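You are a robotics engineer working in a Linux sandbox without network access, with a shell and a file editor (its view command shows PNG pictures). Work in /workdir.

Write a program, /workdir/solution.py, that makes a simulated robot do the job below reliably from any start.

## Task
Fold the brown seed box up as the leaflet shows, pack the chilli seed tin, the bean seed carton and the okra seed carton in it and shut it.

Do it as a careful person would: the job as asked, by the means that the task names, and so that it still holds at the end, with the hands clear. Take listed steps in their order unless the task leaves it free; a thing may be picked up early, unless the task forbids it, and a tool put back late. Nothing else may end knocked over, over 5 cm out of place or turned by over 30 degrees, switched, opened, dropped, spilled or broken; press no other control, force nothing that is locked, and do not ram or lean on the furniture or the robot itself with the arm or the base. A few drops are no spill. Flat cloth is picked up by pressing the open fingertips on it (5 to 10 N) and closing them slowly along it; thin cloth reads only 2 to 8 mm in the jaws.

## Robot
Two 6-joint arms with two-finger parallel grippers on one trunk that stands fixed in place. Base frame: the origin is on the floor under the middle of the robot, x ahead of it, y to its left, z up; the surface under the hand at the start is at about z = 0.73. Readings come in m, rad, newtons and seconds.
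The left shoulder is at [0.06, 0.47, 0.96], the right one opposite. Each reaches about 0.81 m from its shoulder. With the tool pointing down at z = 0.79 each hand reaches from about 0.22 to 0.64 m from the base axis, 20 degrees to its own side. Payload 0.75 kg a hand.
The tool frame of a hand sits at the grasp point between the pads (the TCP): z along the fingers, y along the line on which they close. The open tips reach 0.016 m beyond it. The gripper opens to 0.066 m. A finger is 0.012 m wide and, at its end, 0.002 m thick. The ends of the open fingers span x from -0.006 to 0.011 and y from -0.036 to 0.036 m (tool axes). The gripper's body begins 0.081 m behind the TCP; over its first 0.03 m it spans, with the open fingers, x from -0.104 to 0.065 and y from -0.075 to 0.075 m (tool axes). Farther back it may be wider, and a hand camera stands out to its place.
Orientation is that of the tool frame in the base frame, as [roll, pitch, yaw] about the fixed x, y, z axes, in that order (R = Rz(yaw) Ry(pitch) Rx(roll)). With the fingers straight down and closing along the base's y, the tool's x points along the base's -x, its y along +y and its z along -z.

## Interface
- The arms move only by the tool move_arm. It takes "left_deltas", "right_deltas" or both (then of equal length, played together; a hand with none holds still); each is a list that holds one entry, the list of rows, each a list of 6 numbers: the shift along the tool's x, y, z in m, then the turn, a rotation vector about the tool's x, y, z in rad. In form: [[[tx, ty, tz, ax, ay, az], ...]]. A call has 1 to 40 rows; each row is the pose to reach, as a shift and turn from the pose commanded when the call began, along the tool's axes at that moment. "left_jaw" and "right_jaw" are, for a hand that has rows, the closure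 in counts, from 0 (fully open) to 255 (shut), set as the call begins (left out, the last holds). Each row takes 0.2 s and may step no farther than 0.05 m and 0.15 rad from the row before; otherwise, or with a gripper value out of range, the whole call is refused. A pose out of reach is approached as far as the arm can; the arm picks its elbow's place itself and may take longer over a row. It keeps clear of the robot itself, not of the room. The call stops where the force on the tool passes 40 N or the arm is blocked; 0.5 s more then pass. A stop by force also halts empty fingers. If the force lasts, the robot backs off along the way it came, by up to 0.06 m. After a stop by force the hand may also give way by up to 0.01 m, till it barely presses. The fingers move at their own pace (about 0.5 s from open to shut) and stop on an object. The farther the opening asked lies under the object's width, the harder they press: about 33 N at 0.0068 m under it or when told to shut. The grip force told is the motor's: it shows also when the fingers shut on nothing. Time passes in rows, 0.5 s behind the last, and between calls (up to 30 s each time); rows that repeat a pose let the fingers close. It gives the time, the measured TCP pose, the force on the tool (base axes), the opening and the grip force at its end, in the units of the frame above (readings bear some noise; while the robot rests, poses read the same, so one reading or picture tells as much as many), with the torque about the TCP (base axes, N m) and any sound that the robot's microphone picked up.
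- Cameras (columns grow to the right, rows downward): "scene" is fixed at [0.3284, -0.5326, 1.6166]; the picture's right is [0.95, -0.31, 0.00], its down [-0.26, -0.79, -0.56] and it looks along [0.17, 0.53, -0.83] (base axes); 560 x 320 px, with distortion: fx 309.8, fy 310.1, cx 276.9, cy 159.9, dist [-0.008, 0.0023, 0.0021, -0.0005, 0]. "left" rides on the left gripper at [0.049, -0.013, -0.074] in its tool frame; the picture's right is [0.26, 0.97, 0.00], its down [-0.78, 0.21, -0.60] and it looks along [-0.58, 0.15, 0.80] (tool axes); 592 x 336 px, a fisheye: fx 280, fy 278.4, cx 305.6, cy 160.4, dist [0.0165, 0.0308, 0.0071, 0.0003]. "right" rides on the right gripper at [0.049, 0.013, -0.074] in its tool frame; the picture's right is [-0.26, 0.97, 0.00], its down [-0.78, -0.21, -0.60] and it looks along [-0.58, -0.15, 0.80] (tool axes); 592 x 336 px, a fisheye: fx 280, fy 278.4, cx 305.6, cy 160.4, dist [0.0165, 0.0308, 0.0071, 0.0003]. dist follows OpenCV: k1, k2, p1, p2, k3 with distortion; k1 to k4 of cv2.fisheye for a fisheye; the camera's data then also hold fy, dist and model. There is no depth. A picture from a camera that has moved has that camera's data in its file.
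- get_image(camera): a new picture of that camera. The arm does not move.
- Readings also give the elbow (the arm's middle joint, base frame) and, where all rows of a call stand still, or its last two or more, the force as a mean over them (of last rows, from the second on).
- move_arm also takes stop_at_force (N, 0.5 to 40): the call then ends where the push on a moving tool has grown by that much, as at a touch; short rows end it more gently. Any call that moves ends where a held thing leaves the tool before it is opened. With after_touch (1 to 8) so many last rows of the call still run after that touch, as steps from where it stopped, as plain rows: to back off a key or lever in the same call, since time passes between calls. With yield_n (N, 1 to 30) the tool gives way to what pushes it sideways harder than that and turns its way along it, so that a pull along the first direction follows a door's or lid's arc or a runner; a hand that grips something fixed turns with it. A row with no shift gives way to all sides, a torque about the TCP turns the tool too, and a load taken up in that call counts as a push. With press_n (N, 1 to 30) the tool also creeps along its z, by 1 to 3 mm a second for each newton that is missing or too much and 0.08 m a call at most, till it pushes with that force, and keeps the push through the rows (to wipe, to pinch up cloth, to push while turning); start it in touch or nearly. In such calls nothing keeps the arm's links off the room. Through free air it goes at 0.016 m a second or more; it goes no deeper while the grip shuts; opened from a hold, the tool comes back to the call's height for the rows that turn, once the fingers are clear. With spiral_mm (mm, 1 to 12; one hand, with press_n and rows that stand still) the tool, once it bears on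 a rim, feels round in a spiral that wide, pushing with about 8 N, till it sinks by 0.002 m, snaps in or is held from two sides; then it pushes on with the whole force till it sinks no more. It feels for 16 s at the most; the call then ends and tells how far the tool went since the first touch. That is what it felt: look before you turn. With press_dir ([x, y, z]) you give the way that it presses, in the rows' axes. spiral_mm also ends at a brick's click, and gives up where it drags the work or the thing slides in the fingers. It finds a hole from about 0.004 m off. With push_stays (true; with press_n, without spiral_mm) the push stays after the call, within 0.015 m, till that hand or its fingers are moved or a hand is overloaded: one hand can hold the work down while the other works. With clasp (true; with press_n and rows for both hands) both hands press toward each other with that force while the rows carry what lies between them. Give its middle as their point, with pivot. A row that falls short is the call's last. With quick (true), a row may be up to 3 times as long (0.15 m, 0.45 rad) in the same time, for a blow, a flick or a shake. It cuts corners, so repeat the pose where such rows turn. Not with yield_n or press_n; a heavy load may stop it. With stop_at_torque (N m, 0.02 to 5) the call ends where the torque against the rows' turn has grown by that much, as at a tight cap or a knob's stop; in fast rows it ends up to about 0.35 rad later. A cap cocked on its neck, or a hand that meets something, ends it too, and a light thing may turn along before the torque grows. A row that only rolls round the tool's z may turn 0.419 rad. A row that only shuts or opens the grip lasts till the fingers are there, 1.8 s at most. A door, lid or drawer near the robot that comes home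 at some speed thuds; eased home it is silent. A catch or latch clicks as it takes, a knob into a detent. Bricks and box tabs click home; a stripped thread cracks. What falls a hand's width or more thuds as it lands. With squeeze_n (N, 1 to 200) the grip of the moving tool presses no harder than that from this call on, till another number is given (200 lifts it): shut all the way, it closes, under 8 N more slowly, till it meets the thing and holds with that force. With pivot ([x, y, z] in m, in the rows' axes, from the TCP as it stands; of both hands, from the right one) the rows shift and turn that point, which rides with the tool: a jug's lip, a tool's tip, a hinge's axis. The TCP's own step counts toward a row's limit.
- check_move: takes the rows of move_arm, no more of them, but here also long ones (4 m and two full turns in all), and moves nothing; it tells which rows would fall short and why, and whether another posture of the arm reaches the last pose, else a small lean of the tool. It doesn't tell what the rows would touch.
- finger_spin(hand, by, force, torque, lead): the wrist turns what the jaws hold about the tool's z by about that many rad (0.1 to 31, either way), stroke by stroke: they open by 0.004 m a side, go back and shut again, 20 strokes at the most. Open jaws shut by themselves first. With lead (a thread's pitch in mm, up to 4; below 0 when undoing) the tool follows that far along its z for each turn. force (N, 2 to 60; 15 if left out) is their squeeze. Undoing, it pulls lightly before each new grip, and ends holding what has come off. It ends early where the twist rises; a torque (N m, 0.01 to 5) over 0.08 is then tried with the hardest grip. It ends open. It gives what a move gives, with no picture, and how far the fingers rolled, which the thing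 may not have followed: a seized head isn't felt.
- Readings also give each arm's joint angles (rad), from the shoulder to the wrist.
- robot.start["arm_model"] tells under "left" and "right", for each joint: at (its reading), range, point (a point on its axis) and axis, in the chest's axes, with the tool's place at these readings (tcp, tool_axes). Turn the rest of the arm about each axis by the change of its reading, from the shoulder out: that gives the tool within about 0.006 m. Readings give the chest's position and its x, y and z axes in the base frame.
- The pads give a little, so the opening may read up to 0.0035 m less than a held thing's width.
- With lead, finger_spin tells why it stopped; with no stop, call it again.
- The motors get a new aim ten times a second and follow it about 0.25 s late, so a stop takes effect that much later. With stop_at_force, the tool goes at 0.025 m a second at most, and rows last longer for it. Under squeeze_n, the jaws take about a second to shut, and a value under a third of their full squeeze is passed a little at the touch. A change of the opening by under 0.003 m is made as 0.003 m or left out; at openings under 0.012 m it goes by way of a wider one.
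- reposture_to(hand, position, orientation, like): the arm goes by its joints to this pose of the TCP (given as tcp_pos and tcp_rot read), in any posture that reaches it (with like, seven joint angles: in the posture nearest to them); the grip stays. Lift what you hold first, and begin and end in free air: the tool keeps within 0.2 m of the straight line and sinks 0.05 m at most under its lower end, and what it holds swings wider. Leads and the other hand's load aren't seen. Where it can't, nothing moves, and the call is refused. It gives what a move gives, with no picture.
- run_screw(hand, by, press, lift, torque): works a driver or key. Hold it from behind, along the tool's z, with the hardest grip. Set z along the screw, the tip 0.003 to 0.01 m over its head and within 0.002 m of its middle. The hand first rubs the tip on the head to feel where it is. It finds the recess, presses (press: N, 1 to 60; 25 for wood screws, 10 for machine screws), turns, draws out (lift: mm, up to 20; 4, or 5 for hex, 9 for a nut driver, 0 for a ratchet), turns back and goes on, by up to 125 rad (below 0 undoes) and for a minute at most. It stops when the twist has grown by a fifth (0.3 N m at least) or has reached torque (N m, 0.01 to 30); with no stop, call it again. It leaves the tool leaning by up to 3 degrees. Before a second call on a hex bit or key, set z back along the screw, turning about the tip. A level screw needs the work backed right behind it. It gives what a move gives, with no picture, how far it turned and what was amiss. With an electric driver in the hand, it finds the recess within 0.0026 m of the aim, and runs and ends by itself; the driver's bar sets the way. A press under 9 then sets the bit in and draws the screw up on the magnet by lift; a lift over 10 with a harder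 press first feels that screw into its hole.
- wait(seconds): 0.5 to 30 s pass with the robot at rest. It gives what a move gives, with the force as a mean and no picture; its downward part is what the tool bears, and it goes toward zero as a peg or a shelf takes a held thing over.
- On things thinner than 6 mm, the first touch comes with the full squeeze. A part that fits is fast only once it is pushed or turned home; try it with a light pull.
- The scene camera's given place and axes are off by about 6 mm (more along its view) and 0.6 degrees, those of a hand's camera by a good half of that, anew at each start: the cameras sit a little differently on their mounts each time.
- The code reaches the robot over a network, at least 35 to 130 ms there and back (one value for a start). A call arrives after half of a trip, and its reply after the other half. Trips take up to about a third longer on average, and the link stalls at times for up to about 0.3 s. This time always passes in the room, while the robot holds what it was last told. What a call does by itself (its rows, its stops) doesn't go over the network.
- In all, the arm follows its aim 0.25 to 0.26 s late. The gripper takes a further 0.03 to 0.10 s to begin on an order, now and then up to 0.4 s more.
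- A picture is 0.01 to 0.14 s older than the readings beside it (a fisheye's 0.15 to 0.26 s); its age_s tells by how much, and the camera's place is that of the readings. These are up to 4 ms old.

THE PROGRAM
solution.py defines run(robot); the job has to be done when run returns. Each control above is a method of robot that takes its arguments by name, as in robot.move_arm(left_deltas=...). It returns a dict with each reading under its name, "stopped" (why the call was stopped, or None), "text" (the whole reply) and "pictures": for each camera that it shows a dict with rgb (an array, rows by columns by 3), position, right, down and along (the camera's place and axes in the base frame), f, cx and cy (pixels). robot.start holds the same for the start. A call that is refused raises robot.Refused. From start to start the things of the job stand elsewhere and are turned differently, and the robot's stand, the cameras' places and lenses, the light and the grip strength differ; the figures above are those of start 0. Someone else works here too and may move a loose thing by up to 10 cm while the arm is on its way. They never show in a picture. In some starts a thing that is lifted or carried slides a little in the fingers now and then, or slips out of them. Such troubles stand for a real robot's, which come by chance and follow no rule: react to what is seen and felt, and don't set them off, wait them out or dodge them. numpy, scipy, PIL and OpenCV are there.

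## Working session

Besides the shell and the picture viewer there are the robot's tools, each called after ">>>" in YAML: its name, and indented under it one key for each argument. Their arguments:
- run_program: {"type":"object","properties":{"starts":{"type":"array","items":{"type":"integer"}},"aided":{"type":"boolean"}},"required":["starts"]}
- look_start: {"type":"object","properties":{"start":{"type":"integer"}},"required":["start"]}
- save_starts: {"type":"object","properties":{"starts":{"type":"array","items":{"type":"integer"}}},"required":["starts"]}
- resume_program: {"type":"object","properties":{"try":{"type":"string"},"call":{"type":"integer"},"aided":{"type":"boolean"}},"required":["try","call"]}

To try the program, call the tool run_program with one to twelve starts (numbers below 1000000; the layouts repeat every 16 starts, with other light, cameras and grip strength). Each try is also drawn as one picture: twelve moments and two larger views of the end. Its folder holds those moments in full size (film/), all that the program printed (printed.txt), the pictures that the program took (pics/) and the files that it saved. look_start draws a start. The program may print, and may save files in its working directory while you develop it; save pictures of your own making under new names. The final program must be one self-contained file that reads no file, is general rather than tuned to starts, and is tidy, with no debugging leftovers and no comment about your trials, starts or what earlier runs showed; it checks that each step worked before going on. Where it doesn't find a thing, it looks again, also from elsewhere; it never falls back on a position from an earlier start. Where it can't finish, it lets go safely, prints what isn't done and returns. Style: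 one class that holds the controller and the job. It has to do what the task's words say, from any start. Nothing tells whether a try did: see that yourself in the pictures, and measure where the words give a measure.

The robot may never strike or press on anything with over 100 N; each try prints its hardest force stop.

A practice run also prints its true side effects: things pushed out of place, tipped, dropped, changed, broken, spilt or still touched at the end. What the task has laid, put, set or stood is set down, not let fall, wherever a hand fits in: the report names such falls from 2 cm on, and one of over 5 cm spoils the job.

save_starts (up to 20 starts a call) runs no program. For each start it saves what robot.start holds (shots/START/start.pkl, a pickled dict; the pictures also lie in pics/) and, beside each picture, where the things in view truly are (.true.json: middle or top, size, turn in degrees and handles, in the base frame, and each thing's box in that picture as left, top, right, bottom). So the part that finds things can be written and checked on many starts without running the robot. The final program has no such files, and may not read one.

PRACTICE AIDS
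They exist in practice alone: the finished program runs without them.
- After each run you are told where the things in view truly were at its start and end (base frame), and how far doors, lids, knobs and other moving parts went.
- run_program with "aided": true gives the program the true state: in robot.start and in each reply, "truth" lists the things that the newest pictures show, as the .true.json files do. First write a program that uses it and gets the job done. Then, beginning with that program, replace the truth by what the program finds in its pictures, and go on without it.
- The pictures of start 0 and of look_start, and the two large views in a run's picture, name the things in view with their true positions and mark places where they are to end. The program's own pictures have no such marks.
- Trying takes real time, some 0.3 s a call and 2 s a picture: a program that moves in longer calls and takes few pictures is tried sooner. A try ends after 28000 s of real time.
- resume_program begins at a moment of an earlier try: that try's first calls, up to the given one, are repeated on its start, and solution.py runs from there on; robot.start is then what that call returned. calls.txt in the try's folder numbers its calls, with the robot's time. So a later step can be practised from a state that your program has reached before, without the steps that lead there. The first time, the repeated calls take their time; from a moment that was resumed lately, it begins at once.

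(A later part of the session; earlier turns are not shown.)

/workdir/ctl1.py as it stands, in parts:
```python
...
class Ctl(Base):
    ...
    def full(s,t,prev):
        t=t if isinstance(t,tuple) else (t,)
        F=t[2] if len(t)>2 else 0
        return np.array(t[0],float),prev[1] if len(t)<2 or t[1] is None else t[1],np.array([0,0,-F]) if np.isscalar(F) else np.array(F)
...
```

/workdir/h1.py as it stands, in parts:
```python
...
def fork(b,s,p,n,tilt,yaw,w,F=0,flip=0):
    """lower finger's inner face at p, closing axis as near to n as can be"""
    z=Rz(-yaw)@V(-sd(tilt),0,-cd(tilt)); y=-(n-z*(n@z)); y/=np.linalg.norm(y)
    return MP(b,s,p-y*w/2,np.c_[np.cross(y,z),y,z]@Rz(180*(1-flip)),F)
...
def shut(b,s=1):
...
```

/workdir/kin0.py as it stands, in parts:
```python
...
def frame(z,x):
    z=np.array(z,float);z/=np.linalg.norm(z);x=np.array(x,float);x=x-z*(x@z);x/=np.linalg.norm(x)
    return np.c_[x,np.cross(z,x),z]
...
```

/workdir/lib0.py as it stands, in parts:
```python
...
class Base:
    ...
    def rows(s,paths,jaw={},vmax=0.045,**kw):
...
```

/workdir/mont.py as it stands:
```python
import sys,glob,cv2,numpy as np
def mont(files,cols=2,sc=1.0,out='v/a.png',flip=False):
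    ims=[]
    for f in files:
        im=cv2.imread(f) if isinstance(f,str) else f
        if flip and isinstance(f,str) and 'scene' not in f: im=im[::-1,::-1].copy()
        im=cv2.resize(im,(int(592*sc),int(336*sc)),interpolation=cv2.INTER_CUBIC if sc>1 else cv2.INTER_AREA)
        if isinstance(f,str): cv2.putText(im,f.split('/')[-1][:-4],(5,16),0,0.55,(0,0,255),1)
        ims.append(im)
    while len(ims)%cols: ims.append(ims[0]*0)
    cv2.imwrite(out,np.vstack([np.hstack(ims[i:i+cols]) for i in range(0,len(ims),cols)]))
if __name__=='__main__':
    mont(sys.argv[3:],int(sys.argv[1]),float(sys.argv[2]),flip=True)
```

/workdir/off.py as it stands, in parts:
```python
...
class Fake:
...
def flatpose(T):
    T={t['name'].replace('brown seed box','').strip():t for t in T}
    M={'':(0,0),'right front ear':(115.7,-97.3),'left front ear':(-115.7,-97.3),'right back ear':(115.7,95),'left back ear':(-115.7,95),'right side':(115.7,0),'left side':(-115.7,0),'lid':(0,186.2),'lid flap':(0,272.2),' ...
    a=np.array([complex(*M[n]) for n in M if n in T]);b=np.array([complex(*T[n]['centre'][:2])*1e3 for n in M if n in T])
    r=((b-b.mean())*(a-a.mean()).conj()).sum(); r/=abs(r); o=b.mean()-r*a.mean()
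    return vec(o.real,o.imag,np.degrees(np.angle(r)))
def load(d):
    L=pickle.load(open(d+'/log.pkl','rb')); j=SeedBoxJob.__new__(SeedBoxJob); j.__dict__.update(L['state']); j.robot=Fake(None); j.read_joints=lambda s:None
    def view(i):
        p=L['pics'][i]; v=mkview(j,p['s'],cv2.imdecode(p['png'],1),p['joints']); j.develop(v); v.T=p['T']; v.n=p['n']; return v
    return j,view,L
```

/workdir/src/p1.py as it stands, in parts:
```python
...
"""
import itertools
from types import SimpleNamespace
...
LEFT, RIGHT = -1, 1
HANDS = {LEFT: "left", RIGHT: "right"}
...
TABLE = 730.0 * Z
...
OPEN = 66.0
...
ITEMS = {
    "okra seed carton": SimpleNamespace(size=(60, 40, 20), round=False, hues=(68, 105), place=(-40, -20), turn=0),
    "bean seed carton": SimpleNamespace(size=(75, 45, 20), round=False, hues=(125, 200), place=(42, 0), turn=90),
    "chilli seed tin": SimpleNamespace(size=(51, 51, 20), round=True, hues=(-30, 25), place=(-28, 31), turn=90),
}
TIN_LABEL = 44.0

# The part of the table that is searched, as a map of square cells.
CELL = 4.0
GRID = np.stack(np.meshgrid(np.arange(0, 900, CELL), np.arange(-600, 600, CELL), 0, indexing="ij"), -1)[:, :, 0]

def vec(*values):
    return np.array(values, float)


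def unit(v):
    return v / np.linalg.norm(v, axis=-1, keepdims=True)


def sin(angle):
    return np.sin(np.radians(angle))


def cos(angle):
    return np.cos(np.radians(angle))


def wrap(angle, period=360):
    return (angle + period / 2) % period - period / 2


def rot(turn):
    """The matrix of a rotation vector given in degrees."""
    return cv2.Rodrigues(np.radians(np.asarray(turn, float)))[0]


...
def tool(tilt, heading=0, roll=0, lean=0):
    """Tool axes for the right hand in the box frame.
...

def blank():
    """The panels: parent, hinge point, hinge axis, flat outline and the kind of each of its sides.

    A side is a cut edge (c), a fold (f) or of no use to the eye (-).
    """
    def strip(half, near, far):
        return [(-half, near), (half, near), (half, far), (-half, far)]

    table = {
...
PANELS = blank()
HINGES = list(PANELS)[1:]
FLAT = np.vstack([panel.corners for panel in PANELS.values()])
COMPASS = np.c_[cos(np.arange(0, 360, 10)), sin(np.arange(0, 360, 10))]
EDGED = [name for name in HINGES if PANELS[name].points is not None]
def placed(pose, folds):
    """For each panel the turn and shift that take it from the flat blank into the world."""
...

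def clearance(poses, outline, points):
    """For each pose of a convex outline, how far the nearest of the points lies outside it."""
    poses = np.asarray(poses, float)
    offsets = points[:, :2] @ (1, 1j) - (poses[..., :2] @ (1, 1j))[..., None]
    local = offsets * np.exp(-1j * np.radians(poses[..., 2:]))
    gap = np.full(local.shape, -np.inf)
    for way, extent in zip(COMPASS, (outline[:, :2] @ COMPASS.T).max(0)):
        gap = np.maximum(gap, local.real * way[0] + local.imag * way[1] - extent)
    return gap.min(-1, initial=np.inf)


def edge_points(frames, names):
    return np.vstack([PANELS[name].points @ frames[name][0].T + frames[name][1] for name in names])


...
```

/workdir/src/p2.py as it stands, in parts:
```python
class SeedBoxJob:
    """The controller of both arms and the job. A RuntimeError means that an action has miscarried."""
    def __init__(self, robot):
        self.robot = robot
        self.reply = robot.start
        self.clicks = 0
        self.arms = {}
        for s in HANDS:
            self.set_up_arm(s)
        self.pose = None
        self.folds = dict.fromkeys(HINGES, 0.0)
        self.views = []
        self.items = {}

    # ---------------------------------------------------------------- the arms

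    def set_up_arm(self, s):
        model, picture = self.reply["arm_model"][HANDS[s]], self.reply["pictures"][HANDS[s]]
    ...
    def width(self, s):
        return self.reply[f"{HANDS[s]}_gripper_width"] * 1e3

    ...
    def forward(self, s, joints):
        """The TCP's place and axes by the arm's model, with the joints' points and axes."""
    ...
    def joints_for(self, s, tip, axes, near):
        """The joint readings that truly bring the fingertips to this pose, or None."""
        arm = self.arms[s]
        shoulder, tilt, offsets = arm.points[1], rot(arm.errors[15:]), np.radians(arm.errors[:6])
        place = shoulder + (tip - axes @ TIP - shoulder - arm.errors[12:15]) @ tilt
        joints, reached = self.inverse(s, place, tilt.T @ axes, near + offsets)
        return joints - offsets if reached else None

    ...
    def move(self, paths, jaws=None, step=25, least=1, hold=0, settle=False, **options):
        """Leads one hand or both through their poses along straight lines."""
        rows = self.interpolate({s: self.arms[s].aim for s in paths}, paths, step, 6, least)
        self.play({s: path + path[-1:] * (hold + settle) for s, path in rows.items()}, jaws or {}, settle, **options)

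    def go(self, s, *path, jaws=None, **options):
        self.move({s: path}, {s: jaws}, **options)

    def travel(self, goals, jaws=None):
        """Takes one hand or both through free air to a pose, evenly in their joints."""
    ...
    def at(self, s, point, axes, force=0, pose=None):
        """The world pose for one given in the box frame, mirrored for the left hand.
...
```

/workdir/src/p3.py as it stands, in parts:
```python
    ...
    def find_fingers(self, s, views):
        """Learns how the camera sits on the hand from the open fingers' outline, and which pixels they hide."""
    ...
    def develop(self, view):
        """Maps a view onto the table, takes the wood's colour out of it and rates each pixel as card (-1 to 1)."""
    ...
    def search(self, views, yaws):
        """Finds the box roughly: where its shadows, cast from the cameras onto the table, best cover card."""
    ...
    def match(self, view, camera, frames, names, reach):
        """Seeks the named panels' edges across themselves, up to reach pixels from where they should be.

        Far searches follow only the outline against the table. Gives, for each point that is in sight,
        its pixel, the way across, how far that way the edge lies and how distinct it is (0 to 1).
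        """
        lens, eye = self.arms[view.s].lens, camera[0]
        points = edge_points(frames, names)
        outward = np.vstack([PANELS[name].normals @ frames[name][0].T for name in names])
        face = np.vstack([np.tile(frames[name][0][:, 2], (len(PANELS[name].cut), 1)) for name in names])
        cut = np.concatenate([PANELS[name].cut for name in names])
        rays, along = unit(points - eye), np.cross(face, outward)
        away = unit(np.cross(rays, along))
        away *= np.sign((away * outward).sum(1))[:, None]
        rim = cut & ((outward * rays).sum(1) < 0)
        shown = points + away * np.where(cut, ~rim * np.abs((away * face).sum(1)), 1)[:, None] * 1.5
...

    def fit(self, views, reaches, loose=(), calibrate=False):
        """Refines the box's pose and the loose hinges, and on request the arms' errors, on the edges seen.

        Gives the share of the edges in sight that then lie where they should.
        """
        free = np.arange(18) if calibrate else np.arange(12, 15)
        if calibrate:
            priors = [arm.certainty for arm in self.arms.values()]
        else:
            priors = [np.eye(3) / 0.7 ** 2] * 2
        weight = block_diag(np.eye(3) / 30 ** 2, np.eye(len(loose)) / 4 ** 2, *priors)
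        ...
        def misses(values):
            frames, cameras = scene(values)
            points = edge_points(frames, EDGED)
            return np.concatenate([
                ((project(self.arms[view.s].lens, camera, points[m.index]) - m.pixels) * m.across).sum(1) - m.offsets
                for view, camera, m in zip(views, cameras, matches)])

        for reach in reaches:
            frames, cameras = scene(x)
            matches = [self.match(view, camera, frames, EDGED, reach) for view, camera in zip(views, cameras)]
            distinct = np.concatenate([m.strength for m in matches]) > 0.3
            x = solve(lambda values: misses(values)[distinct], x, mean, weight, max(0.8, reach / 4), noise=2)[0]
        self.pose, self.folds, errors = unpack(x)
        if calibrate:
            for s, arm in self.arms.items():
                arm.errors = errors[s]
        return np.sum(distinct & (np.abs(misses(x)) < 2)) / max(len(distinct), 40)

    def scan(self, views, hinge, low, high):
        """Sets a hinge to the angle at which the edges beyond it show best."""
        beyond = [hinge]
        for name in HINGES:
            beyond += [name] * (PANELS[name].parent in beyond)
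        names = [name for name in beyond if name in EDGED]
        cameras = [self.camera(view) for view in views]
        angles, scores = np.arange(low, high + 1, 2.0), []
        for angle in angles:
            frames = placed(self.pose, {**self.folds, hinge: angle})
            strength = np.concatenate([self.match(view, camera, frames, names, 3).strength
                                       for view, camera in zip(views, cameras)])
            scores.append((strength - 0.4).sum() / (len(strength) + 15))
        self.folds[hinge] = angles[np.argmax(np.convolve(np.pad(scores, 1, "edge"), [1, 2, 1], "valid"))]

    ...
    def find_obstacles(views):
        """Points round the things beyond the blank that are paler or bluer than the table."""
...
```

```bash
cd /workdir && python3 - <<'EOF'
import re
p=open('src/p3.py').read()
p=p.replace('''    def fit(self, views, reaches, loose=(), calibrate=False):
        """Refines the box's pose and the loose hinges, and on request the arms' errors, on the edges seen.
''','''    def fit(self, views, reaches, names=EDGED, loose=(), calibrate=False):
        """Refines the box's pose, the loose hinges and on request the arms' errors, on the named panels' edges.
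''')
p=p.replace("points = edge_points(frames, EDGED)","points = edge_points(frames, names)")
p=p.replace("self.match(view, camera, frames, EDGED, reach) for","self.match(view, camera, frames, names, reach) for")
p=p.replace('''        beyond = [hinge]
        for name in HINGES:
            beyond += [name] * (PANELS[name].parent in beyond)
        names = [name for name in beyond if name in EDGED]
''','''        names = [name for name in EDGED if name in beyond([hinge])]
''')
open('src/p3.py','w').write(p)
p=open('src/p1.py').read()
p=p.replace('''def clearance(poses''','''def beyond(hinges):
    """The panels that move with these hinges."""
    names = set(hinges)
    for name in HINGES:
        if PANELS[name].parent in names:
            names.add(name)
    return names


def corners_of(pose, folds):
    return np.vstack([PANELS[name].corners @ axes.T + origin for name, (axes, origin) in placed(pose, folds).items()])


def swing(way, angle):
    """The direction of a panel that lay flat along way and is folded up by angle. Its inner face looks 90 further."""
    return way * cos(angle) + Z * sin(angle)


def on_front(wall, top, inner, along, off=0):
    """A point along the inner wall, off its middle toward the inner face, with the three front creases so bent."""
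    return (vec(0, -71.5, 1.5) + 48 * swing(-Y, wall) + 7 * swing(-Y, wall + top)
            + along * swing(-Y, wall + top + inner) + off * swing(-Y, wall + top + inner + 90))


def on_lid(wall, lid, along, off=0):
    """A point along the lid, off its middle toward the inner face, with the two back creases so bent."""
    return vec(0, 71.5, 1.5) + 48 * swing(Y, wall) + along * swing(Y, wall + lid) + off * swing(Y, wall + lid + 90)


def clearance(poses''')
p=p.replace('''def blank():''','''def fork(tilt, face):
    """Tilted tool axes whose fingers lie as flat as they can on both sides of a panel that looks toward face."""
    return tool(tilt, roll=np.degrees(np.arctan2(face[1], face[2] * sin(tilt))))


def blank():''')
p=p.replace('''TIN_LABEL = 44.0
''','''TIN_LABEL = 44.0

# Where the arms best reach the box (x, y, yaw) to fold the tray, to fold the lid, to pack it and to shut it.
TRAY_SITE, LID_SITE, PACK_SITE, SHUT_SITE = (375, 50, -108), (345, 50, -108), (360, 20, -102), (390, 80, -182)
''')
p=p.replace("place=(42, 0)","place=(38, 0)").replace("place=(-28, 31)","place=(-31, 31)")
open('src/p1.py','w').write(p)
p=open('src/p2.py').read()
p=p.replace('''        self.items = {}
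''','''        self.items = {}
        self.obstacles = None
        self.table_edge = None
        self.overfold = {}
''')
p+='''    def finger(self, s, point, axes, opening, force=0):
        """Like at, but for the inner face of the lower finger of a hand that is open so wide."""
        return self.at(s, point + axes[:, 1] * opening / 2, axes, force)

    def pin(self, s, force):
        """Lowers the shut fingers from where they hover and presses the card onto the table with them."""
        place, axes, _ = self.arms[s].aim
        spot, slack = place * (1, 1, 0), np.zeros(3)
        self.go(s, (spot + 15 * Z, axes, slack), jaws=0, settle=True)
        self.go(s, (spot + 3 * Z, axes, slack), (spot + 3 * Z, axes, -force * Z), least=2)

    def rise(self, *hands, height=95, jaws=None):
        """Takes the load off the hands and lifts them straight up."""
        paths = {}
        for s in hands:
            place, axes, _ = self.arms[s].aim
            paths[s] = [(place + up * Z, axes, np.zeros(3)) for up in (0, 6, max(height - place[2], 10))]
        self.move(paths, dict.fromkeys(hands, jaws), least=2 if jaws is None else 3)

    def let_go(self):
        """Frees both hands from whatever they hold or touch."""
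        for s in HANDS:
            try:
                self.rise(s, height=140, jaws=min(self.width(s) + 16, OPEN))
            except RuntimeError as trouble:
                print(f"While letting go, {trouble}.")

'''
open('src/p2.py','w').write(p)
EOF
cat > src/p4.py <<'EOF'
    # ---------------------------------------------------------------- looking

    def photograph(self, poses):
        """Takes the open hands to these poses and a picture with each."""
        self.travel(poses, dict.fromkeys(poses, OPEN))
        views = [self.snap(s) for s in poses]
        for view in views:
            if self.arms[view.s].clear is not None:
                self.develop(view)
        return views

    def tour(self, stations, pose=None):
        """Pictures of both hands from each station, which is given in the box frame."""
        return [view for point, axes in stations
                for view in self.photograph({s: self.at(s, point, axes, pose=pose) for s in HANDS})]

    def interpret(self, views, doubts):
        """Updates the box's pose and folds. Doubts gives the range of each hinge that may have moved far."""
        self.fit(views, (28, 18, 10, 5), [name for name in EDGED if name not in beyond(doubts)])
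        for hinge, (low, high) in doubts.items():
            self.scan(views, hinge, low, high)
        return self.fit(views, (5, 3, 3), loose=HINGES)

    def look(self, doubts=None, toward=0):
        """Measures the box from both sides, so far toward the lid; from elsewhere too if it is not as expected."""
        pose, folds, self.views = self.pose, dict(self.folds), []
        for station in (((125, toward, 170), tool(8, roll=-90)), ((100, toward - 30, 210), tool(14, roll=-20))):
            self.views += self.tour([station], pose)
            for lost in (False, True):
                self.pose, self.folds = pose, dict(folds)
                if lost:
                    self.search(self.views, pose[2] + np.arange(-42, 43, 6))
                if self.interpret(self.views, doubts or {}) > 0.55:
                    return
        self.pose, self.folds = pose, folds
        raise RuntimeError("the box could not be made out")

    def survey(self):
        """Looks over the whole table, finds the things and learns roughly how far the arms' readings are off."""
        views = self.tour([((150, 270, 280), tool(0)), ((230, 300, 270), tool(0, lean=-20, roll=35)),
                           ((170, 400, 280), tool(0, lean=16)), ((130, 440, 250), tool(14, roll=-50, lean=8)),
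                           ((130, 330, 250), tool(16, roll=-80, lean=-8)), ((130, 330, 230), tool(22, roll=10))],
                          pose=vec(0, 0, -90))
        for s in HANDS:
            self.find_fingers(s, views)
        for view in views:
            self.develop(view)
        self.pose = vec(400, 0, 0)
        self.search(views, range(0, 360, 6))
        quality = self.fit(views, (40, 28, 18, 10, 5, 3), calibrate=True)
        self.items = {name: self.sight(views, name) for name in ITEMS}
        self.obstacles = self.find_obstacles(views)
        self.obstacles = self.obstacles[[clearance(self.pose, FLAT, point[None]) > 5 for point in self.obstacles]]
        self.table_edge = corners_of(self.pose, self.folds)[:, 0].min()
        return quality

    def calibrate(self):
        """Learns the arms' errors closely, from near views of the flat blank in the postures of the work."""
        self.views = self.tour([((125, 0, 170), tool(8, roll=-90)), ((110, -90, 80), tool(8, roll=-170)),
                                ((140, 30, 70), tool(22, roll=-80)), ((95, 190, 70), tool(35, 15, roll=-30)),
                                ((120, -20, 70), tool(30)), ((90, -80, 80), tool(25, roll=80))])
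        return self.fit(self.views, (18, 10, 5, 3, 3), calibrate=True)

    def achieve(self, what, done, action, tries=4):
        """Repeats an action, which is told the number of the try, till done() holds."""
        for attempt in range(tries):
            if done():
                return
            action(attempt)
        if not done():
            raise RuntimeError(f"{what} did not work")

    @contextmanager
    def checked(self, doubts=None, toward=0):
        """Frames a handling of the box: the hands let go if it miscarries, and the box is measured afterward."""
        try:
            yield
        except RuntimeError as trouble:
            print(f"Letting go, as {trouble}.")
            self.let_go()
        self.look(doubts, toward)

EOF
cat > src/p5.py <<'EOF'
    # ---------------------------------------------------------------- moving the box about

    def crowding(self, poses, outline):
        """A penalty for each pose at which the outline comes near another thing."""
        points = [self.obstacles]
        for name, seen in self.items.items():
            if seen:
                rim = COMPASS[::3] if ITEMS[name].round else np.clip(COMPASS[::3] * 2, -1, 1)
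                points.append(seen.place + rim * ITEMS[name].size[:2] / 2 @ rot(Z * seen.yaw).T[:2])
        return np.maximum(0, 25 - clearance(poses, outline, np.vstack(points))) ** 2

    def free_site(self, site, outline):
        """The pose nearest to the site at which the outline keeps clear of other things."""
        shifts = vec(*itertools.product(range(-40, 41, 5), range(-80, 81, 10), range(-15, 16, 3)))
        costs = ((shifts / (4, 8, 2)) ** 2).sum(1) + self.crowding(site + shifts, outline) / 3
        return site + shifts[costs.argmin()]

    def plan_slide(self, goal):
        """Poses that turn the blank evenly toward the goal while its middle steers round the other things."""
        turn = wrap(goal[2] - self.pose[2])
        count = int(max(abs(turn) / 5, np.linalg.norm((goal - self.pose)[:2]) / 15)) + 2
        places = self.pose[:2] + vec(*itertools.product(range(-200, 201, 10), repeat=2))
        places = places[(np.abs(places - goal[:2]) < np.abs(self.pose - goal)[:2] + 80).all(1)]
        strides = ((places[:, None] - places) ** 2).sum(2) / 10
        overhang = np.maximum(0, self.table_edge + 50 - places[:, 0]) ** 2
        costs, stages = ((places - self.pose[:2]) ** 2).sum(1) * 1e3, []
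        for yaw in self.pose[2] + np.linspace(0, turn, count)[:-1]:
            poses = np.c_[places, np.full(len(places), yaw)]
            totals = costs + self.crowding(poses, FLAT) + overhang + strides
            stages.append((poses, totals.argmin(1)))
            costs = totals.min(1)
        path, index = [vec(*goal[:2], self.pose[2] + turn)], ((places - goal[:2]) ** 2).sum(1).argmin()
        for poses, best in stages[::-1]:
            index = best[index]
            path.insert(0, poses[index])
        return path

    def press_spots(self, path):
        """For each hand a spot of the blank that it reaches all along the path, the two well apart; or None."""
        spots = vec(*itertools.product((-70, -35, 0, 35, 70), (-150, -95, -50, 0, 50, 95, 140, 190, 235), [3]),
                    *itertools.product((-115, 115), (-95, -50, 0, 50, 95), [3]))
        tracks = np.array([spots @ rot(Z * pose[2]).T + vec(*pose[:2], 0) for pose in path])
        handy = {}
        for s, arm in self.arms.items():
            stretch = np.linalg.norm((tracks - arm.points[1])[..., :2], axis=2)
            handy[s] = ((tracks[..., 0] > max(self.table_edge + 10, 270)) & (np.abs(stretch - 485) < 145)).all(0)
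        beside = (tracks[:, :, None, 1] - tracks[:, None, :, 1]).min(0)
        apart = np.linalg.norm(spots[:, None] - spots, axis=2)
        scores = (np.minimum(apart, 300) + beside / 5) * np.outer(handy[LEFT], handy[RIGHT]) * (beside > 140)
        left, right = np.unravel_index(scores.argmax(), scores.shape)
        return {LEFT: tracks[:, left], RIGHT: tracks[:, right]} if scores.max() > 230 else None

    def slide(self, goal):
        """Slides the flat blank one stage toward the goal, under a fingertip of each hand."""
        path = self.plan_slide(goal)[:13]
        tracks = next(filter(None, (self.press_spots(path[:end]) for end in range(len(path), 1, -1))), None)
        if not tracks:
            raise RuntimeError("the blank is out of reach")
        axes = {s: self.at(s, np.zeros(3), tool(20, lean=8), pose=vec(0, 0, -90))[1] for s in HANDS}
        with self.checked(toward=20):
            self.travel({s: (tracks[s][0] + 70 * Z, axes[s], np.zeros(3)) for s in HANDS}, dict.fromkeys(HANDS, 0))
            for s in HANDS:
                self.pin(s, 16)
            self.move({s: [(point, axes[s], 6.5 * unit(point - before + 1e-6) - 16 * Z)
                           for before, point in zip(track, track[1:])] for s, track in tracks.items()}, step=10)
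            self.pose = path[len(tracks[LEFT]) - 1]
            self.rise(*HANDS, height=60)

    def lay_out(self):
        """Brings the blank to where both hands can work on it."""
        goal = self.free_site(TRAY_SITE, FLAT)
        self.achieve("turning the blank", lambda: np.all(np.abs(wrap(goal - self.pose)) < (12, 20, 5)),
                     lambda _: self.slide(goal), tries=8)

    def grip_front(self, tilt):
        """Takes the finished front wall between the left fingers. Gives the pose of that grip, so far lifted."""
        def grip(lift, pose=None):
            return self.at(LEFT, (3, -68, 25 + lift), tool(tilt, roll=90), pose=pose)

        self.travel({LEFT: grip(70), RIGHT: self.at(RIGHT, (220, 60, 150), tool(20))}, {LEFT: 32, RIGHT: 0})
        self.go(LEFT, grip(0), settle=True)
        self.go(LEFT, grip(0), jaws=0, least=4)
        if not 4 < self.width(LEFT) < 14:
            raise RuntimeError("the front wall is not in the fingers")
        return grip

    def drag(self, grip, goal):
        """Draws the gripped box to the goal."""
        way = goal - self.pose
        way[2] = wrap(way[2])
        self.go(LEFT, grip(4), least=2)
        self.go(LEFT, *(grip(4, self.pose + way * t) for t in np.linspace(0, 1, int(abs(way[2]) / 8) + 2)),
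                grip(0, goal), step=10)
        self.pose = vec(*goal)

    def bring_to(self, site):
        def act(_):
            with self.checked():
                self.drag(self.grip_front(6), goal)
                self.rise(LEFT, jaws=30)

        goal = self.free_site(site, corners_of(np.zeros(3), self.folds))
        self.achieve("moving the box", lambda: np.all(np.abs(wrap(goal - self.pose)) < (15, 20, 6)), act)

EOF
cat > src/p6.py <<'EOF'
    # ---------------------------------------------------------------- folding the tray

    def raise_side(self, s, attempt):
        """Lifts a side off the table by the friction of one finger on its cut edge, and folds it up."""
        def edge(angle, radius, inward=0, upward=0):
            tilt = np.interp(angle, (36, 65), (30, 40))
            point = vec(91.5, 0, 1.2) + radius * swing(X, angle) + 2 * X * (angle > 36)
            return self.finger(s, point, tool(tilt), 30, upward * swing(X, angle + 90) - inward * swing(X, angle))

        def beside(x, z):
            return self.finger(s, (x, 0, z), tool(30), 30)

        name, down = f"{HANDS[s]} side", (2.5, 4, 6)[attempt % 3]
        with self.checked({name: (0, 90)}):
            self.travel({s: beside(146, 70), -s: self.at(-s, (-5, 0, 80), tool(28))}, {s: 30, -s: 0})
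            self.go(s, beside(146, 12), settle=True)
            self.pin(-s, 22)
            self.go(s, beside(145, 4), edge(0, 53, 0, -down), edge(0, 47.2, 2, -down), edge(0, 47.2, 10, -down), least=3)
            self.go(s, *(edge(a, 47.2, min(10 + a / 3, 18), 3 * (a / 36) ** 0.7) for a in (1, *range(2, 31, 2))), pace=2)
            self.go(s, edge(36, 44, 10, 3), edge(50, 39, 0, 3), *(edge(a, 36, 0, a / 18) for a in (65, 80, 95, 110)), least=2)
            self.folds[name] = 55
            self.go(s, edge(80, 38), edge(55, 42), edge(50, 60), least=2)
            self.rise(s, -s)

    def overfold_sides(self, angles):
        """Presses both sides in against each other, so far past upright that they spring back to it."""
        def push(s, angle, force=0, radius=36):
            point = vec(91.5 + 1.5 * sin(angle), 0, 1.5) + radius * swing(X, angle) - 2.5 * swing(X, angle + 90)
            return self.at(s, point, tool(25), force * swing(X, angle + 90))

        with self.checked({f"{hand} side": (50, 110) for hand in HANDS.values()}):
            self.travel({s: self.at(s, (142, 0, 80), tool(25)) for s in HANDS}, dict.fromkeys(HANDS, 0))
            self.move({s: [push(s, 25, radius=55)] for s in HANDS}, settle=True)
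            self.move({s: [push(s, a, np.interp(a, (50, 130, 145, 155), (0, 6, 9, 13)))
                           for a in np.minimum(np.linspace(35, max(angles.values()), 18), angles[s])] for s in HANDS})
            self.wait(6)
            self.move({s: [push(s, a) for a in np.linspace(angles[s] - 10, 60, 9)] for s in HANDS})
            self.folds.update({f"{hand} side": 87 for hand in HANDS.values()})
            self.rise(*HANDS)

    def fold_sides(self):
        sides = {s: f"{hand} side" for s, hand in HANDS.items()}
        for s, name in sides.items():
            self.achieve(f"lifting the {name}", lambda: self.folds[name] > 38, partial(self.raise_side, s), tries=7)
        angles = dict.fromkeys(HANDS, 142.0)

        def act(attempt):
            if attempt:
                for s, name in sides.items():
                    angles[s] = np.clip(angles[s] + (89 - self.folds[name]) / 0.42 - 2, 120, 162)
            self.overfold_sides(angles)

        self.achieve("setting the sides upright", lambda: min(self.folds[name] for name in sides.values()) > 87.5, act)

    def fold_ear(self, s, end, overfold):
        """Pinches an ear at the front (end -1) or the back (end 1) and swings it in, past square."""
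        def pinch(angle, height=28):
            point = vec(91.5, 68 * end, 1.5) + rot(3 * Y) @ (-40 * sin(angle), 40 * end * cos(angle), height)
            return self.at(s, point, tool(3, roll=180 + angle if end < 0 else -angle))

        name = f"{HANDS[s]} {'front' if end < 0 else 'back'} ear"
        start = self.folds[name]
        if s == LEFT:
            hover = self.at(RIGHT, (70, 175, 85), tool(30))
        else:
            hover = self.at(LEFT, (45, 150, 85), tool(24, 25)) if end < 0 else self.at(LEFT, (45, -105, 85), tool(24))
        with self.checked({name: (-30, 120)}):
            self.travel({s: self.at(s, (170, 60 * end, 130), tool(12, roll=-90 + 60 * end)), -s: hover}, {s: 30, -s: 0})
            self.travel({s: pinch(start, 80)})
            self.go(s, pinch(start), settle=True)
            self.pin(-s, 14)
            self.go(s, pinch(start), jaws=0, least=3)
            self.go(s, *(pinch(a) for a in np.linspace(start, overfold, 15)))
            self.wait(4)
            self.go(s, *(pinch(a) for a in np.linspace(overfold, 92, 6)))
            self.folds[name] = 86
            self.rise(s, jaws=20)
            self.rise(-s)

    def fold_ears(self):
        for end, s in itertools.product((-1, 1), (RIGHT, LEFT)):
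            name = f"{HANDS[s]} {'front' if end < 0 else 'back'} ear"
            self.achieve(f"folding the {name}", lambda: self.folds[name] > 78,
                         lambda attempt: self.fold_ear(s, end, 148 + 5 * attempt))

    def raise_front(self, _):
        """Tips the tray up by an ear so that a finger gets under the front wall, and folds that up."""
        def ear(height):
            return self.at(RIGHT, (52, -68 - 40 * cos(self.folds["right front ear"]), height), tool(22, roll=-87))

        def under(angle, x, off, force=0, radius=75):
            face = swing(-Y, angle + 90)
            return self.finger(LEFT, x * X + on_front(angle, 0, 0, radius - 55, off), fork(40, face), 30, force * face)

        def ear(height):
            return self.at(RIGHT, (-52, -68 - 40 * cos(self.folds["left front ear"]), height), tool(22, roll=-87))

        with self.checked({"front wall": (0, 90)}):
            self.travel({LEFT: under(0, 140, 80)}, {LEFT: 30})
            self.travel({RIGHT: ear(88)}, {RIGHT: 25})
            self.move({RIGHT: [ear(28)], LEFT: [under(0, 112, 40), under(0, 107, 10)]}, settle=True)
            self.go(RIGHT, ear(28), jaws=0, least=4)
            self.go(RIGHT, ear(43), least=4)
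            self.go(LEFT, under(0, 100, 1), under(0, 80, 1), least=3)
            self.go(RIGHT, ear(30), least=3)
            self.rise(RIGHT, height=85, jaws=20)
            self.go(RIGHT, self.at(RIGHT, (0, -15, 85), tool(20)), jaws=0)
            self.pin(RIGHT, 18)
            self.go(LEFT, *(under(a, 77, -5, min(3, 4 * (a / 90) ** 0.6)) for a in range(10, 86, 5)))
            self.wait(4)
            self.go(LEFT, *(under(a, 78, -4) for a in range(80, 44, -5)), under(45, 110, -4), under(60, 120, -4, radius=120))
            self.folds["front wall"] = 45
            self.rise(RIGHT)

    def crease_wall_top(self, _):
        """Pinches the narrow wall top and bends it over, so that the wall later rolls at the right crease first."""
        def pinch(wall, top, along=-4, off=0):
            axes = tool(27, roll=90, lean=90 - wall - top - 6 * min(top / 20, 1))
            return self.at(LEFT, on_front(wall, top, 0, along, off), axes)

        def outside(height):
            return self.at(LEFT, (0, -135, height), tool(27, roll=90, lean=10))

        with self.checked({"wall top": (0, 90)}):
            self.travel({LEFT: outside(115), RIGHT: self.at(RIGHT, (70, 112, 85), tool(28, 20))}, {LEFT: 40, RIGHT: 0})
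            self.pin(RIGHT, 20)
            self.go(LEFT, outside(62), settle=True)
            self.go(LEFT, pinch(80, 0, 22, 17), step=10)
            self.go(LEFT, pinch(80, 0, 22), pinch(80, 0), jaws=16, least=3)
            self.go(LEFT, pinch(80, 0), jaws=0, least=4)
            self.go(LEFT, *(pinch(np.interp(a, (23, 64), (80, 48)), a) for a in range(0, 93, 4)))
            self.wait(5)
            self.go(LEFT, *(pinch(48, a) for a in range(86, 49, -6)))
            self.go(LEFT, pinch(48, 50), pinch(48, 50, 65), jaws=25, least=4)
            self.folds.update({"front wall": 46, "wall top": 51})
            self.rise(LEFT, RIGHT)

    def roll_front(self, _):
        """Rolls the inner wall over the ears with one finger, then squeezes both walls till the tabs click."""
        def push(wall, top, total, along=33, gap=0):
            axes = tool(14, roll=90, lean=np.interp(total, (100, 150), (18, 0)))
            force = np.interp(total, (105, 150, 200, 250), (0, 3, 7, 8)) * (gap == 0) * swing(-Y, total + 90)
            point = 22 * X + on_front(wall, top, total - wall - top, along, -gap - 1.5 - 2.5 * max(0, sin(total)))
            return self.finger(LEFT, point, axes, -48, force)

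        def squeeze(lean):
            return self.at(LEFT, (22, -68, 19), tool(14, roll=90, lean=lean))

        wall, top = self.folds["front wall"], self.folds["wall top"]
        total = wall + top + self.folds["inner wall"]
        with self.checked({"front wall": (40, 95), "wall top": (30, 100), "inner wall": (0, 110)}):
            self.travel({LEFT: self.at(LEFT, (22, -125, 125), tool(14, roll=90, lean=10)),
                         RIGHT: self.at(RIGHT, (46, 18, 85), tool(18))}, {LEFT: 48, RIGHT: 0})
            self.pin(RIGHT, 20)
            self.go(LEFT, push(wall, top, total, gap=16), settle=True)
            self.go(LEFT, *(push(*row) for row in np.linspace((wall, top, total), (89, 65, total + 56), 9)))
            self.go(LEFT, *(push(*row) for row in np.linspace((89, 65, total + 56, 33), (89, 92, 200, 33), 8)))
            self.go(LEFT, *(push(*row) for row in np.linspace((89, 92, 200, 33), (89, 92, 235, 35), 8)))
            self.move({LEFT: [squeeze(0)], RIGHT: [(*self.arms[RIGHT].aim[:2], -8 * Z)]}, {LEFT: 30}, least=3)
            self.go(LEFT, squeeze(0), jaws=18, least=2)
            self.go(LEFT, squeeze(0), jaws=0, least=3)
            self.folds.update({"front wall": 90, "wall top": 85, "inner wall": 95})
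            for lean in (-8, -16, -24):
                if self.clicks < 2:
                    self.go(LEFT, squeeze(lean), least=5, hold=1)
            self.go(LEFT, squeeze(0), least=2)
            self.rise(LEFT, jaws=30)
            self.rise(RIGHT)

    def fold_front(self):
        self.achieve("raising the front wall", lambda: self.folds["front wall"] > 35, self.raise_front)

    def fold_top(self):
        self.achieve("creasing the wall top", lambda: self.folds["wall top"] > 30, self.crease_wall_top, tries=1)

    def lock_front(self):
        self.achieve("locking the front wall", lambda: self.clicks >= 2, self.roll_front, tries=1)

EOF
cat > src/p7.py <<'EOF'
    # ---------------------------------------------------------------- folding the lid

    def float_lid(self, goal, attempt):
        """Tips the tray over the pinned lid. That sets the lid's crease, so that its rim then stands off the table."""
        def tipped(angle):
            hinge = vec(0, 119.5, 1.5)
            return self.at(LEFT, hinge + rot(-X * angle) @ (vec(3, -68, 25) - hinge), tool(14, roll=90, lean=-angle))

        with self.checked({"lid": (0, 40)}, toward=100):
            self.drag(self.grip_front(14), goal)
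            self.go(RIGHT, self.at(RIGHT, (40, 150, 80), tool(25)))
            self.pin(RIGHT, 12)
            self.go(LEFT, *(tipped(a) for a in np.linspace(0, 42 + 4 * attempt, 8)))
            self.wait(3)
            self.go(LEFT, *(tipped(a) for a in (32, 22, 12)))
            self.rise(RIGHT)
            self.go(LEFT, tipped(6), tipped(0))
            self.folds["lid"] = 13
            self.rise(LEFT, jaws=30)

    def fold_flap(self, attempt):
        def under(angle, x, off, force=0, radius=28):
            point = vec(x, 252.5, 1.5) + radius * swing(Y, angle) + off * swing(Y, angle + 90)
            axes = fork(np.interp(angle, (60, 130), (48, 36)), swing(Y, min(angle, 85) + 90))
            return self.finger(RIGHT, point, axes, 64, force * swing(Y, angle + 90))

        with self.checked({"flap": (0, 90)}, toward=100):
            self.travel({RIGHT: under(0, 128, 90), LEFT: self.at(LEFT, (15, 170, 90), tool(32, 45))}, {RIGHT: 64, LEFT: 0})
            self.move({RIGHT: [under(0, 130, 8)], LEFT: [self.at(LEFT, (15, 170, 35), tool(32, 45))]}, settle=True)
            self.go(LEFT, self.at(LEFT, (15, 170, 12), tool(32, 45)), least=2)
            self.go(RIGHT, under(0, 90, 2), under(0, 59, 1), least=3)
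            self.go(LEFT, *(self.at(LEFT, (15, 170, 3), tool(32, 45), force) for force in (0, 22)), least=4)
            self.go(RIGHT, *(under(a, np.interp(a, (30, 90), (57, 54)), np.interp(a, (20, 50, 90), (-9, -7, -2)),
                                   np.interp(a, (15, 40, 100), (5, 4, 3.5))) for a in np.linspace(20, 100 + 10 * attempt, 16)))
            self.wait(5)
            self.go(RIGHT, *(under(a, 54, -4) for a in range(90, 44, -10)), under(45, 110, -4, radius=40), under(70, 110, -4, radius=90))
            self.folds["flap"] = 52
            self.rise(LEFT)

    def fold_wing(self, s, overfold):
        def under(x, z, force=0, tilt=48):
            return self.finger(s, (x, 200, z), tool(tilt, 0 if s == RIGHT else 15), 65, force)

        def arc(angle, effort=0):
            force = effort * np.interp(angle, (0, 30, 90, 170), (0, 3, 5, 7)) * swing(X, angle + 90)
            return under(87 + 28 * cos(angle) + 2 * sin(angle), 28 * sin(angle) + max(0, -4 * cos(angle)), force,
                         np.interp(angle, (60, 130), (48, 36)))

        def holder(height, force=0):
            return self.at(-s, (20, 160, height), tool(30, 45 if s == RIGHT else 15), force)

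        name = f"{HANDS[s]} wing"
        with self.checked({name: (0, 120)}, toward=100):
            self.travel({s: under(165, 90), -s: holder(100)}, {s: 60, -s: 0})
            self.move({s: [under(165, 10), under(150, 5)], -s: [holder(45)]}, settle=True)
            self.go(s, under(135, 2), under(113, 2), least=3)
            self.go(-s, holder(3), holder(3, 18), least=4)
            self.go(s, *(arc(a, 1) for a in np.linspace(20, overfold, 11)), least=2)
            self.wait(4)
            self.go(s, *(arc(a) for a in np.linspace(overfold, 70, 7)), under(115, 35), under(135, 85))
            self.folds[name] = 88
            self.rise(-s)

    def lift_lid(self):
        room = np.vstack([corners_of(np.zeros(3), self.folds), [(170, 375, 0), (100, 375, 0), (190, 200, 0), (-190, 200, 0)]])
        goal = self.free_site(LID_SITE, room)
        self.achieve("creasing the lid", lambda: self.folds["lid"] + self.folds["back wall"] > 7, partial(self.float_lid, goal))

    def fold_lid(self):
        self.achieve("folding the flap", lambda: self.folds["flap"] > 42, self.fold_flap)
        for s in (RIGHT, LEFT):
            name = f"{HANDS[s]} wing"
            self.achieve(f"folding the {name}", lambda: self.folds[name] > 83, lambda attempt: self.fold_wing(s, 160 + 5 * attempt))

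    def raise_back(self, _):
        """Folds the back wall up, with the lid as its lever."""
        def under(wall, lid, x, off, force=0):
            axes = fork(np.interp(wall + lid, (50, 105), (48, 36)), swing(Y, min(wall + lid, 85) + 90))
            return self.finger(RIGHT, x * X + on_lid(wall, lid, 95, off), axes, 60, force * swing(Y, wall + lid + 90))

        with self.checked({"back wall": (0, 70)}):
            self.travel({RIGHT: under(0, 0, 150, 90), LEFT: self.at(LEFT, (30, -32, 90), tool(18, 20, 90))}, {RIGHT: 60, LEFT: 0})
            self.go(RIGHT, under(0, 0, 150, 8), settle=True)
            self.pin(LEFT, 20)
            self.go(RIGHT, under(0, 0, 110, 1), under(0, 0, 75, 1), least=3)
            self.go(RIGHT, *(under(a, 15, np.interp(a, (10, 70), (74, 68)), np.interp(a, (10, 70), (-9, -2)), 2) for a in np.linspace(0, 84, 18)))
            self.wait(4)
            self.go(RIGHT, *(under(a, 15, 68, -4) for a in range(80, 29, -10)), under(30, 15, 140, -4))
            self.folds.update({"back wall": 33, "lid": 15})
            self.rise(LEFT, RIGHT, height=130)

    def fold_back(self):
        self.bring_to(PACK_SITE)
        self.achieve("raising the back wall", lambda: self.folds["back wall"] > 22, self.raise_back)

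EOF
cat > src/p9.py <<'EOF'
    # ---------------------------------------------------------------- the job

    def steps(self):
        return [("find the things", self.survey), ("lay the blank out", self.lay_out), ("measure the arms", self.calibrate),
                ("fold the sides", self.fold_sides), ("fold the ears", self.fold_ears),
                ("fold the front wall", self.fold_front), ("crease", self.fold_top), ("lock", self.lock_front),
                ("lift lid", self.lift_lid), ("fold the wings and the flap", self.fold_lid), ("fold the back wall", self.fold_back)]

    def run(self):
        steps = self.steps()
        for index, (_, step) in enumerate(steps):
            try:
                step()
            except RuntimeError as trouble:
                self.let_go()
                print(f"Gave up, as {trouble}. Not done: {', '.join(name for name, _ in steps[index:])}.")
                return
        print("The box is folded, packed and shut.")


def run(robot):
    SeedBoxJob(robot).run()
EOF
sed -i 's/^import itertools$/import itertools\nfrom contextlib import contextmanager\nfrom functools import partial/' src/p1.py
cat > dry.py <<'EOF'
"""dry.py layout... : kinematic run with contact checks"""
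from off import *
import functools,traceback,os
from scipy.spatial import cKDTree
def _box(x,y,d,st=6):
    g=np.stack(np.meshgrid(*[np.linspace(a,b,max(2,int(abs(b-a)/st)+1)) for a,b in(x,y,d)],indexing='ij'),-1).reshape(-1,3); return g*[1,1,-1]
@functools.lru_cache(None)
def gripper(w):
    G={'rail':_box((-28,22),(-62,62),(97,127),5),'mount':_box((-28,22),(-42-w/2,42+w/2),(82,100),5),'cam':_box((20,62),(-25,25),(78,127),5),'dummy':_box((-107,-25),(-25,25),(97,127),5),'wrist':_box((-35,30),(-35,35),(127,240),12)}
    G['f']=np.array([(x,s*(w/2+y),-d) for s in (1,-1) for d in np.arange(0,97,2.5) for x in np.linspace(-4.9-.344*min(d,62),4.9+.213*min(d,70),2+int(d/10)) for y in(.09*min(d,60),2.5+.39*min(d,60))])
    return G
short=lambda n:''.join(w[0] for w in n.split())
class Dry(SeedBoxJob):
    notes={}
    def play(self,rows,jaws,settle,**k):
        who=[f for f in traceback.extract_stack() if f.name not in('play','move','go','travel','<lambda>','photograph','tour','<listcomp>','pin','rise')][-1]; key=f'{who.name}:{who.lineno}'
        q={s:a.joints for s,a in self.arms.items()}; aim={s:a.aim for s,a in self.arms.items()}
        SeedBoxJob.play(self,rows,jaws,settle,**k); hit=set(); gap=99
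        T=placed(self.pose,self.folds) if self.pose is not None else {}
        for i in range(len(next(iter(rows.values())))):
            C={}
            for s in HANDS:
                p,R,_=rows[s][i] if s in rows else aim[s]; G={g:p+P@R.T for g,P in gripper(round(self.arms[s].jaws)).items()}; C[s]=np.vstack(list(G.values()))[::3]; h=HANDS[s][0]
                if s not in rows: continue
                q[s]=self.joints_for(s,p,R,q[s])
                if abs(q[s][4])<.15: hit.add(h+':SING')
                if abs(q[s][5])>2.9: hit.add(h+':q6')
                if np.linalg.norm(p-200*R[:,2]-self.arms[s].points[1])>578: hit.add(h+':far')
                if ((C[s][:,0]<195)&(C[s][:,2]<100)).any(): hit.add(h+':BODY')
                for g,W in G.items():
                    if g=='f' and 'fingers' not in sys.argv: continue
                    if g!='f' and W[:,2].min()<24: hit.add(f'{h}:{g}:z')
                    for n,(Q,t) in T.items():
                        L=(W-t)@Q; L=L[np.abs(L[:,2]-1.5)<3]; P=PANELS[n]
                        if len(L) and (L@P.outward.T<(P.corners*P.outward).sum(1)+1).all(1).any(): hit.add(f'{h}:{g}:{short(n)}')
            gap=min(gap,cKDTree(C[1]).query(C[-1],distance_upper_bound=25)[0].min())
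        if gap<25: hit.add(f'GAP{gap:.0f}')
        if hit: print('   ',key,' '.join(sorted(hit)))
        self.sync()
    def sync(self):
        self.reply=dict(self.reply)
        for s,a in self.arms.items():
            p,R=self.forward(s,a.joints); h=HANDS[s]; a.command=(p,R)
            self.reply.update({h+'_tcp_pos':(p+TABLE)/1e3,h+'_tcp_rot':Rotation.from_matrix(R).as_euler('xyz'),h+'_joint angles':np.insert(a.joints,2,0),h+'_gripper_width':max(a.jaws,getattr(self,'thick',8))/1e3})
    def send(self,commands,jaws,options):
        self.t+=.2*len(next(iter(commands.values())))+.6; self.n+=1
        for s in commands:
            if jaws.get(s) is not None: self.arms[s].jaws=jaws[s]
        if self.folds['inner wall']>80: self.clicks=2
    def wait(self,t): self.t+=t
    def snap(self,s): self.np+=1; return SimpleNamespace(s=s)
    def interpret(self,v,d): return 1
    def fit(self,*a,**k): return 1
    def sight(self,views,name,floor=0): self.thick=ITEMS[name].size[1]; return self.items.get(name) or SimpleNamespace(place=self.at(1,(*ITEMS[name].place,3),np.eye(3))[0],yaw=self.pose[2]+ITEMS[name].turn,misfit=1)
    def overfold_sides(self,a): SeedBoxJob.overfold_sides(self,a); self.folds.update({'left side':89,'right side':89})
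    def slide(self,g):
        p=self.plan_slide(g); SeedBoxJob.slide(self,g); print('   slid',self.pose,'goal',g,'clear',25-np.sqrt(self.crowding(p,FLAT)).round()[[0,-1]],25-np.sqrt(self.crowding(p,FLAT)).max().round())
    def survey(self):
        import json
        T={t['name']:t for f in glob.glob(f'shots/{self.k}/pics/*.true.json') for t in (lambda x:x if isinstance(x,list) else x['things'])(json.load(open(f)))}
        self.pose=flatpose(list(T.values())); self.items={n:SimpleNamespace(place=vec(*T[n]['centre'][:2],0)*1e3,yaw=T[n].get('yaw',0),misfit=1) if n in T else None for n in ITEMS}
        self.obstacles=np.zeros((0,3)); self.table_edge=corners_of(self.pose,self.folds)[:,0].min()
        if os.path.exists('obst.pkl'):
            o=pickle.load(open('obst.pkl','rb')).get(self.k)
            if o: self.obstacles,self.items=o
        print('   ',self.pose,len(self.obstacles))
if __name__=='__main__':
    o=dict(a.split('=') for a in sys.argv[1:] if '=' in a)
    for k in [int(a) for a in sys.argv[1:] if a.isdigit()]:
        j=Dry(Fake(pickle.load(open(f'shots/{k}/start.pkl','rb')))); j.k=k; j.t=j.n=j.np=0; print('LAYOUT',k)
        for name,f in j.steps()[:int(o.get('last',99))+1]:
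            try: f()
            except RuntimeError as e: print('FAIL',name,e); break
            if 'last' not in o: print(name,f't={j.t:.0f} n={j.n} pics={j.np}',j.pose)
EOF
ls shots/0 shots/0/pics; head -c 300 shots/0/pics/*scene.true.json; time python3 dry.py 14
```

```text
shots/0:
pics
start.pkl

shots/0/pics:
000_left.json
000_left.png
000_left.true.json
000_right.json
000_right.png
000_right.true.json
000_scene.json
000_scene.png
000_scene.true.json
{"time_s": 0.0, "things": [{"name": "brown seed box", "centre": [0.479, 0.034, 0.731], "size": [0.183, 0.143, 0.003], "yaw": 168.0, "tilt": 0, "foot_top_z": [0.73, 0.733], "box": [241, 148, 297, 187]}, {"name": "chilli seed tin", "centre": [0.459, 0.316, 0.74], "size": [0.051, 0.051, 0.02], "yaw": -LAYOUT 14
    [357.65 -17.05 -88.37] 0
find the things t=0 n=0 pics=0 [357.65 -17.05 -88.37]Traceback (most recent call last):
  File "/workdir/dry.py", line 72, in <module>
    try: f()
         ~^^
  File "<string>", line 873, in lay_out
  File "<string>", line 788, in achieve
  File "<string>", line 874, in <lambda>
  File "/workdir/dry.py", line 57, in slide
    p=self.plan_slide(g); SeedBoxJob.slide(self,g); print('   slid',self.pose,'goal',g,'clear',25-np.sqrt(self.crowding(p,FLAT)).round()[[0,-1]],25-np.sqrt(self.crowding(p,FLAT)).max().round())
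                          ~~~~~~~~~~~~~~~~^^^^^^^^
  File "<string>", line 862, in slide
  File "<string>", line 459, in travel
  File "/workdir/dry.py", line 39, in play
    self.sync()
    ~~~~~~~~~^^
  File "/workdir/dry.py", line 43, in sync
    p,R=self.forward(s,a.joints); h=HANDS[s]; a.command=(p,R)
    ^^^
ValueError: too many values to unpack (expected 2)

real	0m1.140s
user	0m0.753s
sys	0m0.162s
```

```bash
cd /workdir && sed -i 's/p,R=self.forward(s,a.joints); h=/p,R=self.forward(s,a.joints)[:2]; h=/' dry.py && python3 - <<'EOF'
p=open('src/p6.py').read()
a=p.index('        def ear(height):'); b=p.index('        def under(angle, x, off, force=0, radius=75)')
open('src/p6.py','w').write(p[:a]+p[b:])
EOF
time python3 dry.py 14; python3 dry.py 0 1 2 3 4 6 10 11 13 last=1
```

```text
LAYOUT 14
    [357.65 -17.05 -88.37] 0
find the things t=0 n=0 pics=0 [357.65 -17.05 -88.37]
   slid [ 375.   50. -108.] goal [ 375.   50. -108.] clear [25. 25.] 25.0
lay the blank out t=18 n=8 pics=2 [ 375.   50. -108.]
    calibrate:778 l:far
    calibrate:778 l:far
measure the arms t=35 n=14 pics=14 [ 375.   50. -108.]
fold the sides t=117 n=40 pics=20 [ 375.   50. -108.]
    look:747 GAP3
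    look:747 GAP23
fold the ears t=247 n=84 pics=28 [ 375.   50. -108.]
fold the front wall t=289 n=99 pics=30 [ 375.   50. -108.]
crease t=329 n=111 pics=32 [ 375.   50. -108.]
    roll_front:1057 l:BODY
    look:747 GAP12
lock t=363 n=126 pics=34 [ 375.   50. -108.]
    float_lid:1093 l:far
lift lid t=400 n=140 pics=36 [ 345.   50. -108.]
    fold_flap:1113 r:mount:z
Letting go, as the left hand cannot reach [554.  24.  38.].
Letting go, as the left hand cannot reach [554.  25.  39.].
Letting go, as the left hand cannot reach [554.  23.  37.].
Letting go, as the left hand cannot reach [554.  24.  39.].
FAIL fold the wings and the flap folding the left wing did not work
LAYOUT 0
    [479.22  34.35 167.83] 0
   slid [379.22  44.35 227.24] goal [ 375.   50. -108.] clear [14. 25.] 14.0
   slid [375.  50. 252.] goal [ 375.   50. -108.] clear [25. 25.] 25.0
LAYOUT 1
    [469.51  56.   156.92] 0
    look:747 GAP21 l:far
   slid [379.51  66.   213.97] goal [ 375.   50. -108.] clear [22. 25.] 21.0
    slide:862 l:far
   slid [375.  50. 252.] goal [ 375.   50. -108.] clear [25. 25.] 25.0
LAYOUT 2
    [299.82  98.16 -49.62] 0
   slid [ 375.   50. -108.] goal [ 375.   50. -108.] clear [25. 25.] 25.0
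LAYOUT 3
    [347.57  58.95 -45.9 ] 0
   slid [ 367.57   48.95 -103.22] goal [ 375.   50. -108.] clear [16. 25.] 16.0
LAYOUT 4
    [349.33 119.48 149.75] 0
    look:747 GAP16 l:far
   slid [379.33  79.48 208.18] goal [ 375.   50. -108.] clear [25. 25.] 20.0
    slide:862 l:far
   slid [375.  50. 252.] goal [ 375.   50. -108.] clear [25. 25.] 25.0
LAYOUT 6
    [ 451.55   58.94 -163.63] 0
   slid [ 375.   50. -108.] goal [ 375.   50. -108.] clear [25. 25.] 25.0
LAYOUT 10
    [444.86 114.77 170.55] 0
   slid [374.86  64.77 228.04] goal [ 375.   50. -108.] clear [22. 25.] 22.0
   slid [375.  50. 252.] goal [ 375.   50. -108.] clear [25. 25.] 25.0
LAYOUT 11
    [389.94  75.21 -41.84] 0
   slid [379.94  45.21 -98.55] goal [ 375.   50. -108.] clear [25. 25.] 25.0
   slid [ 375.   50. -108.] goal [ 375.   50. -108.] clear [25. 25.] 25.0
LAYOUT 13
    [378.01  92.1  151.41] 0
    look:747 GAP17
   slid [378.01 102.1  208.89] goal [ 375.   50. -108.] clear [18. 25.] 18.0
   slid [375.  50. 252.] goal [ 375.   50. -108.] clear [25. 25.] 25.0
real	0m13.932s
user	0m13.186s
sys	0m0.089s
```

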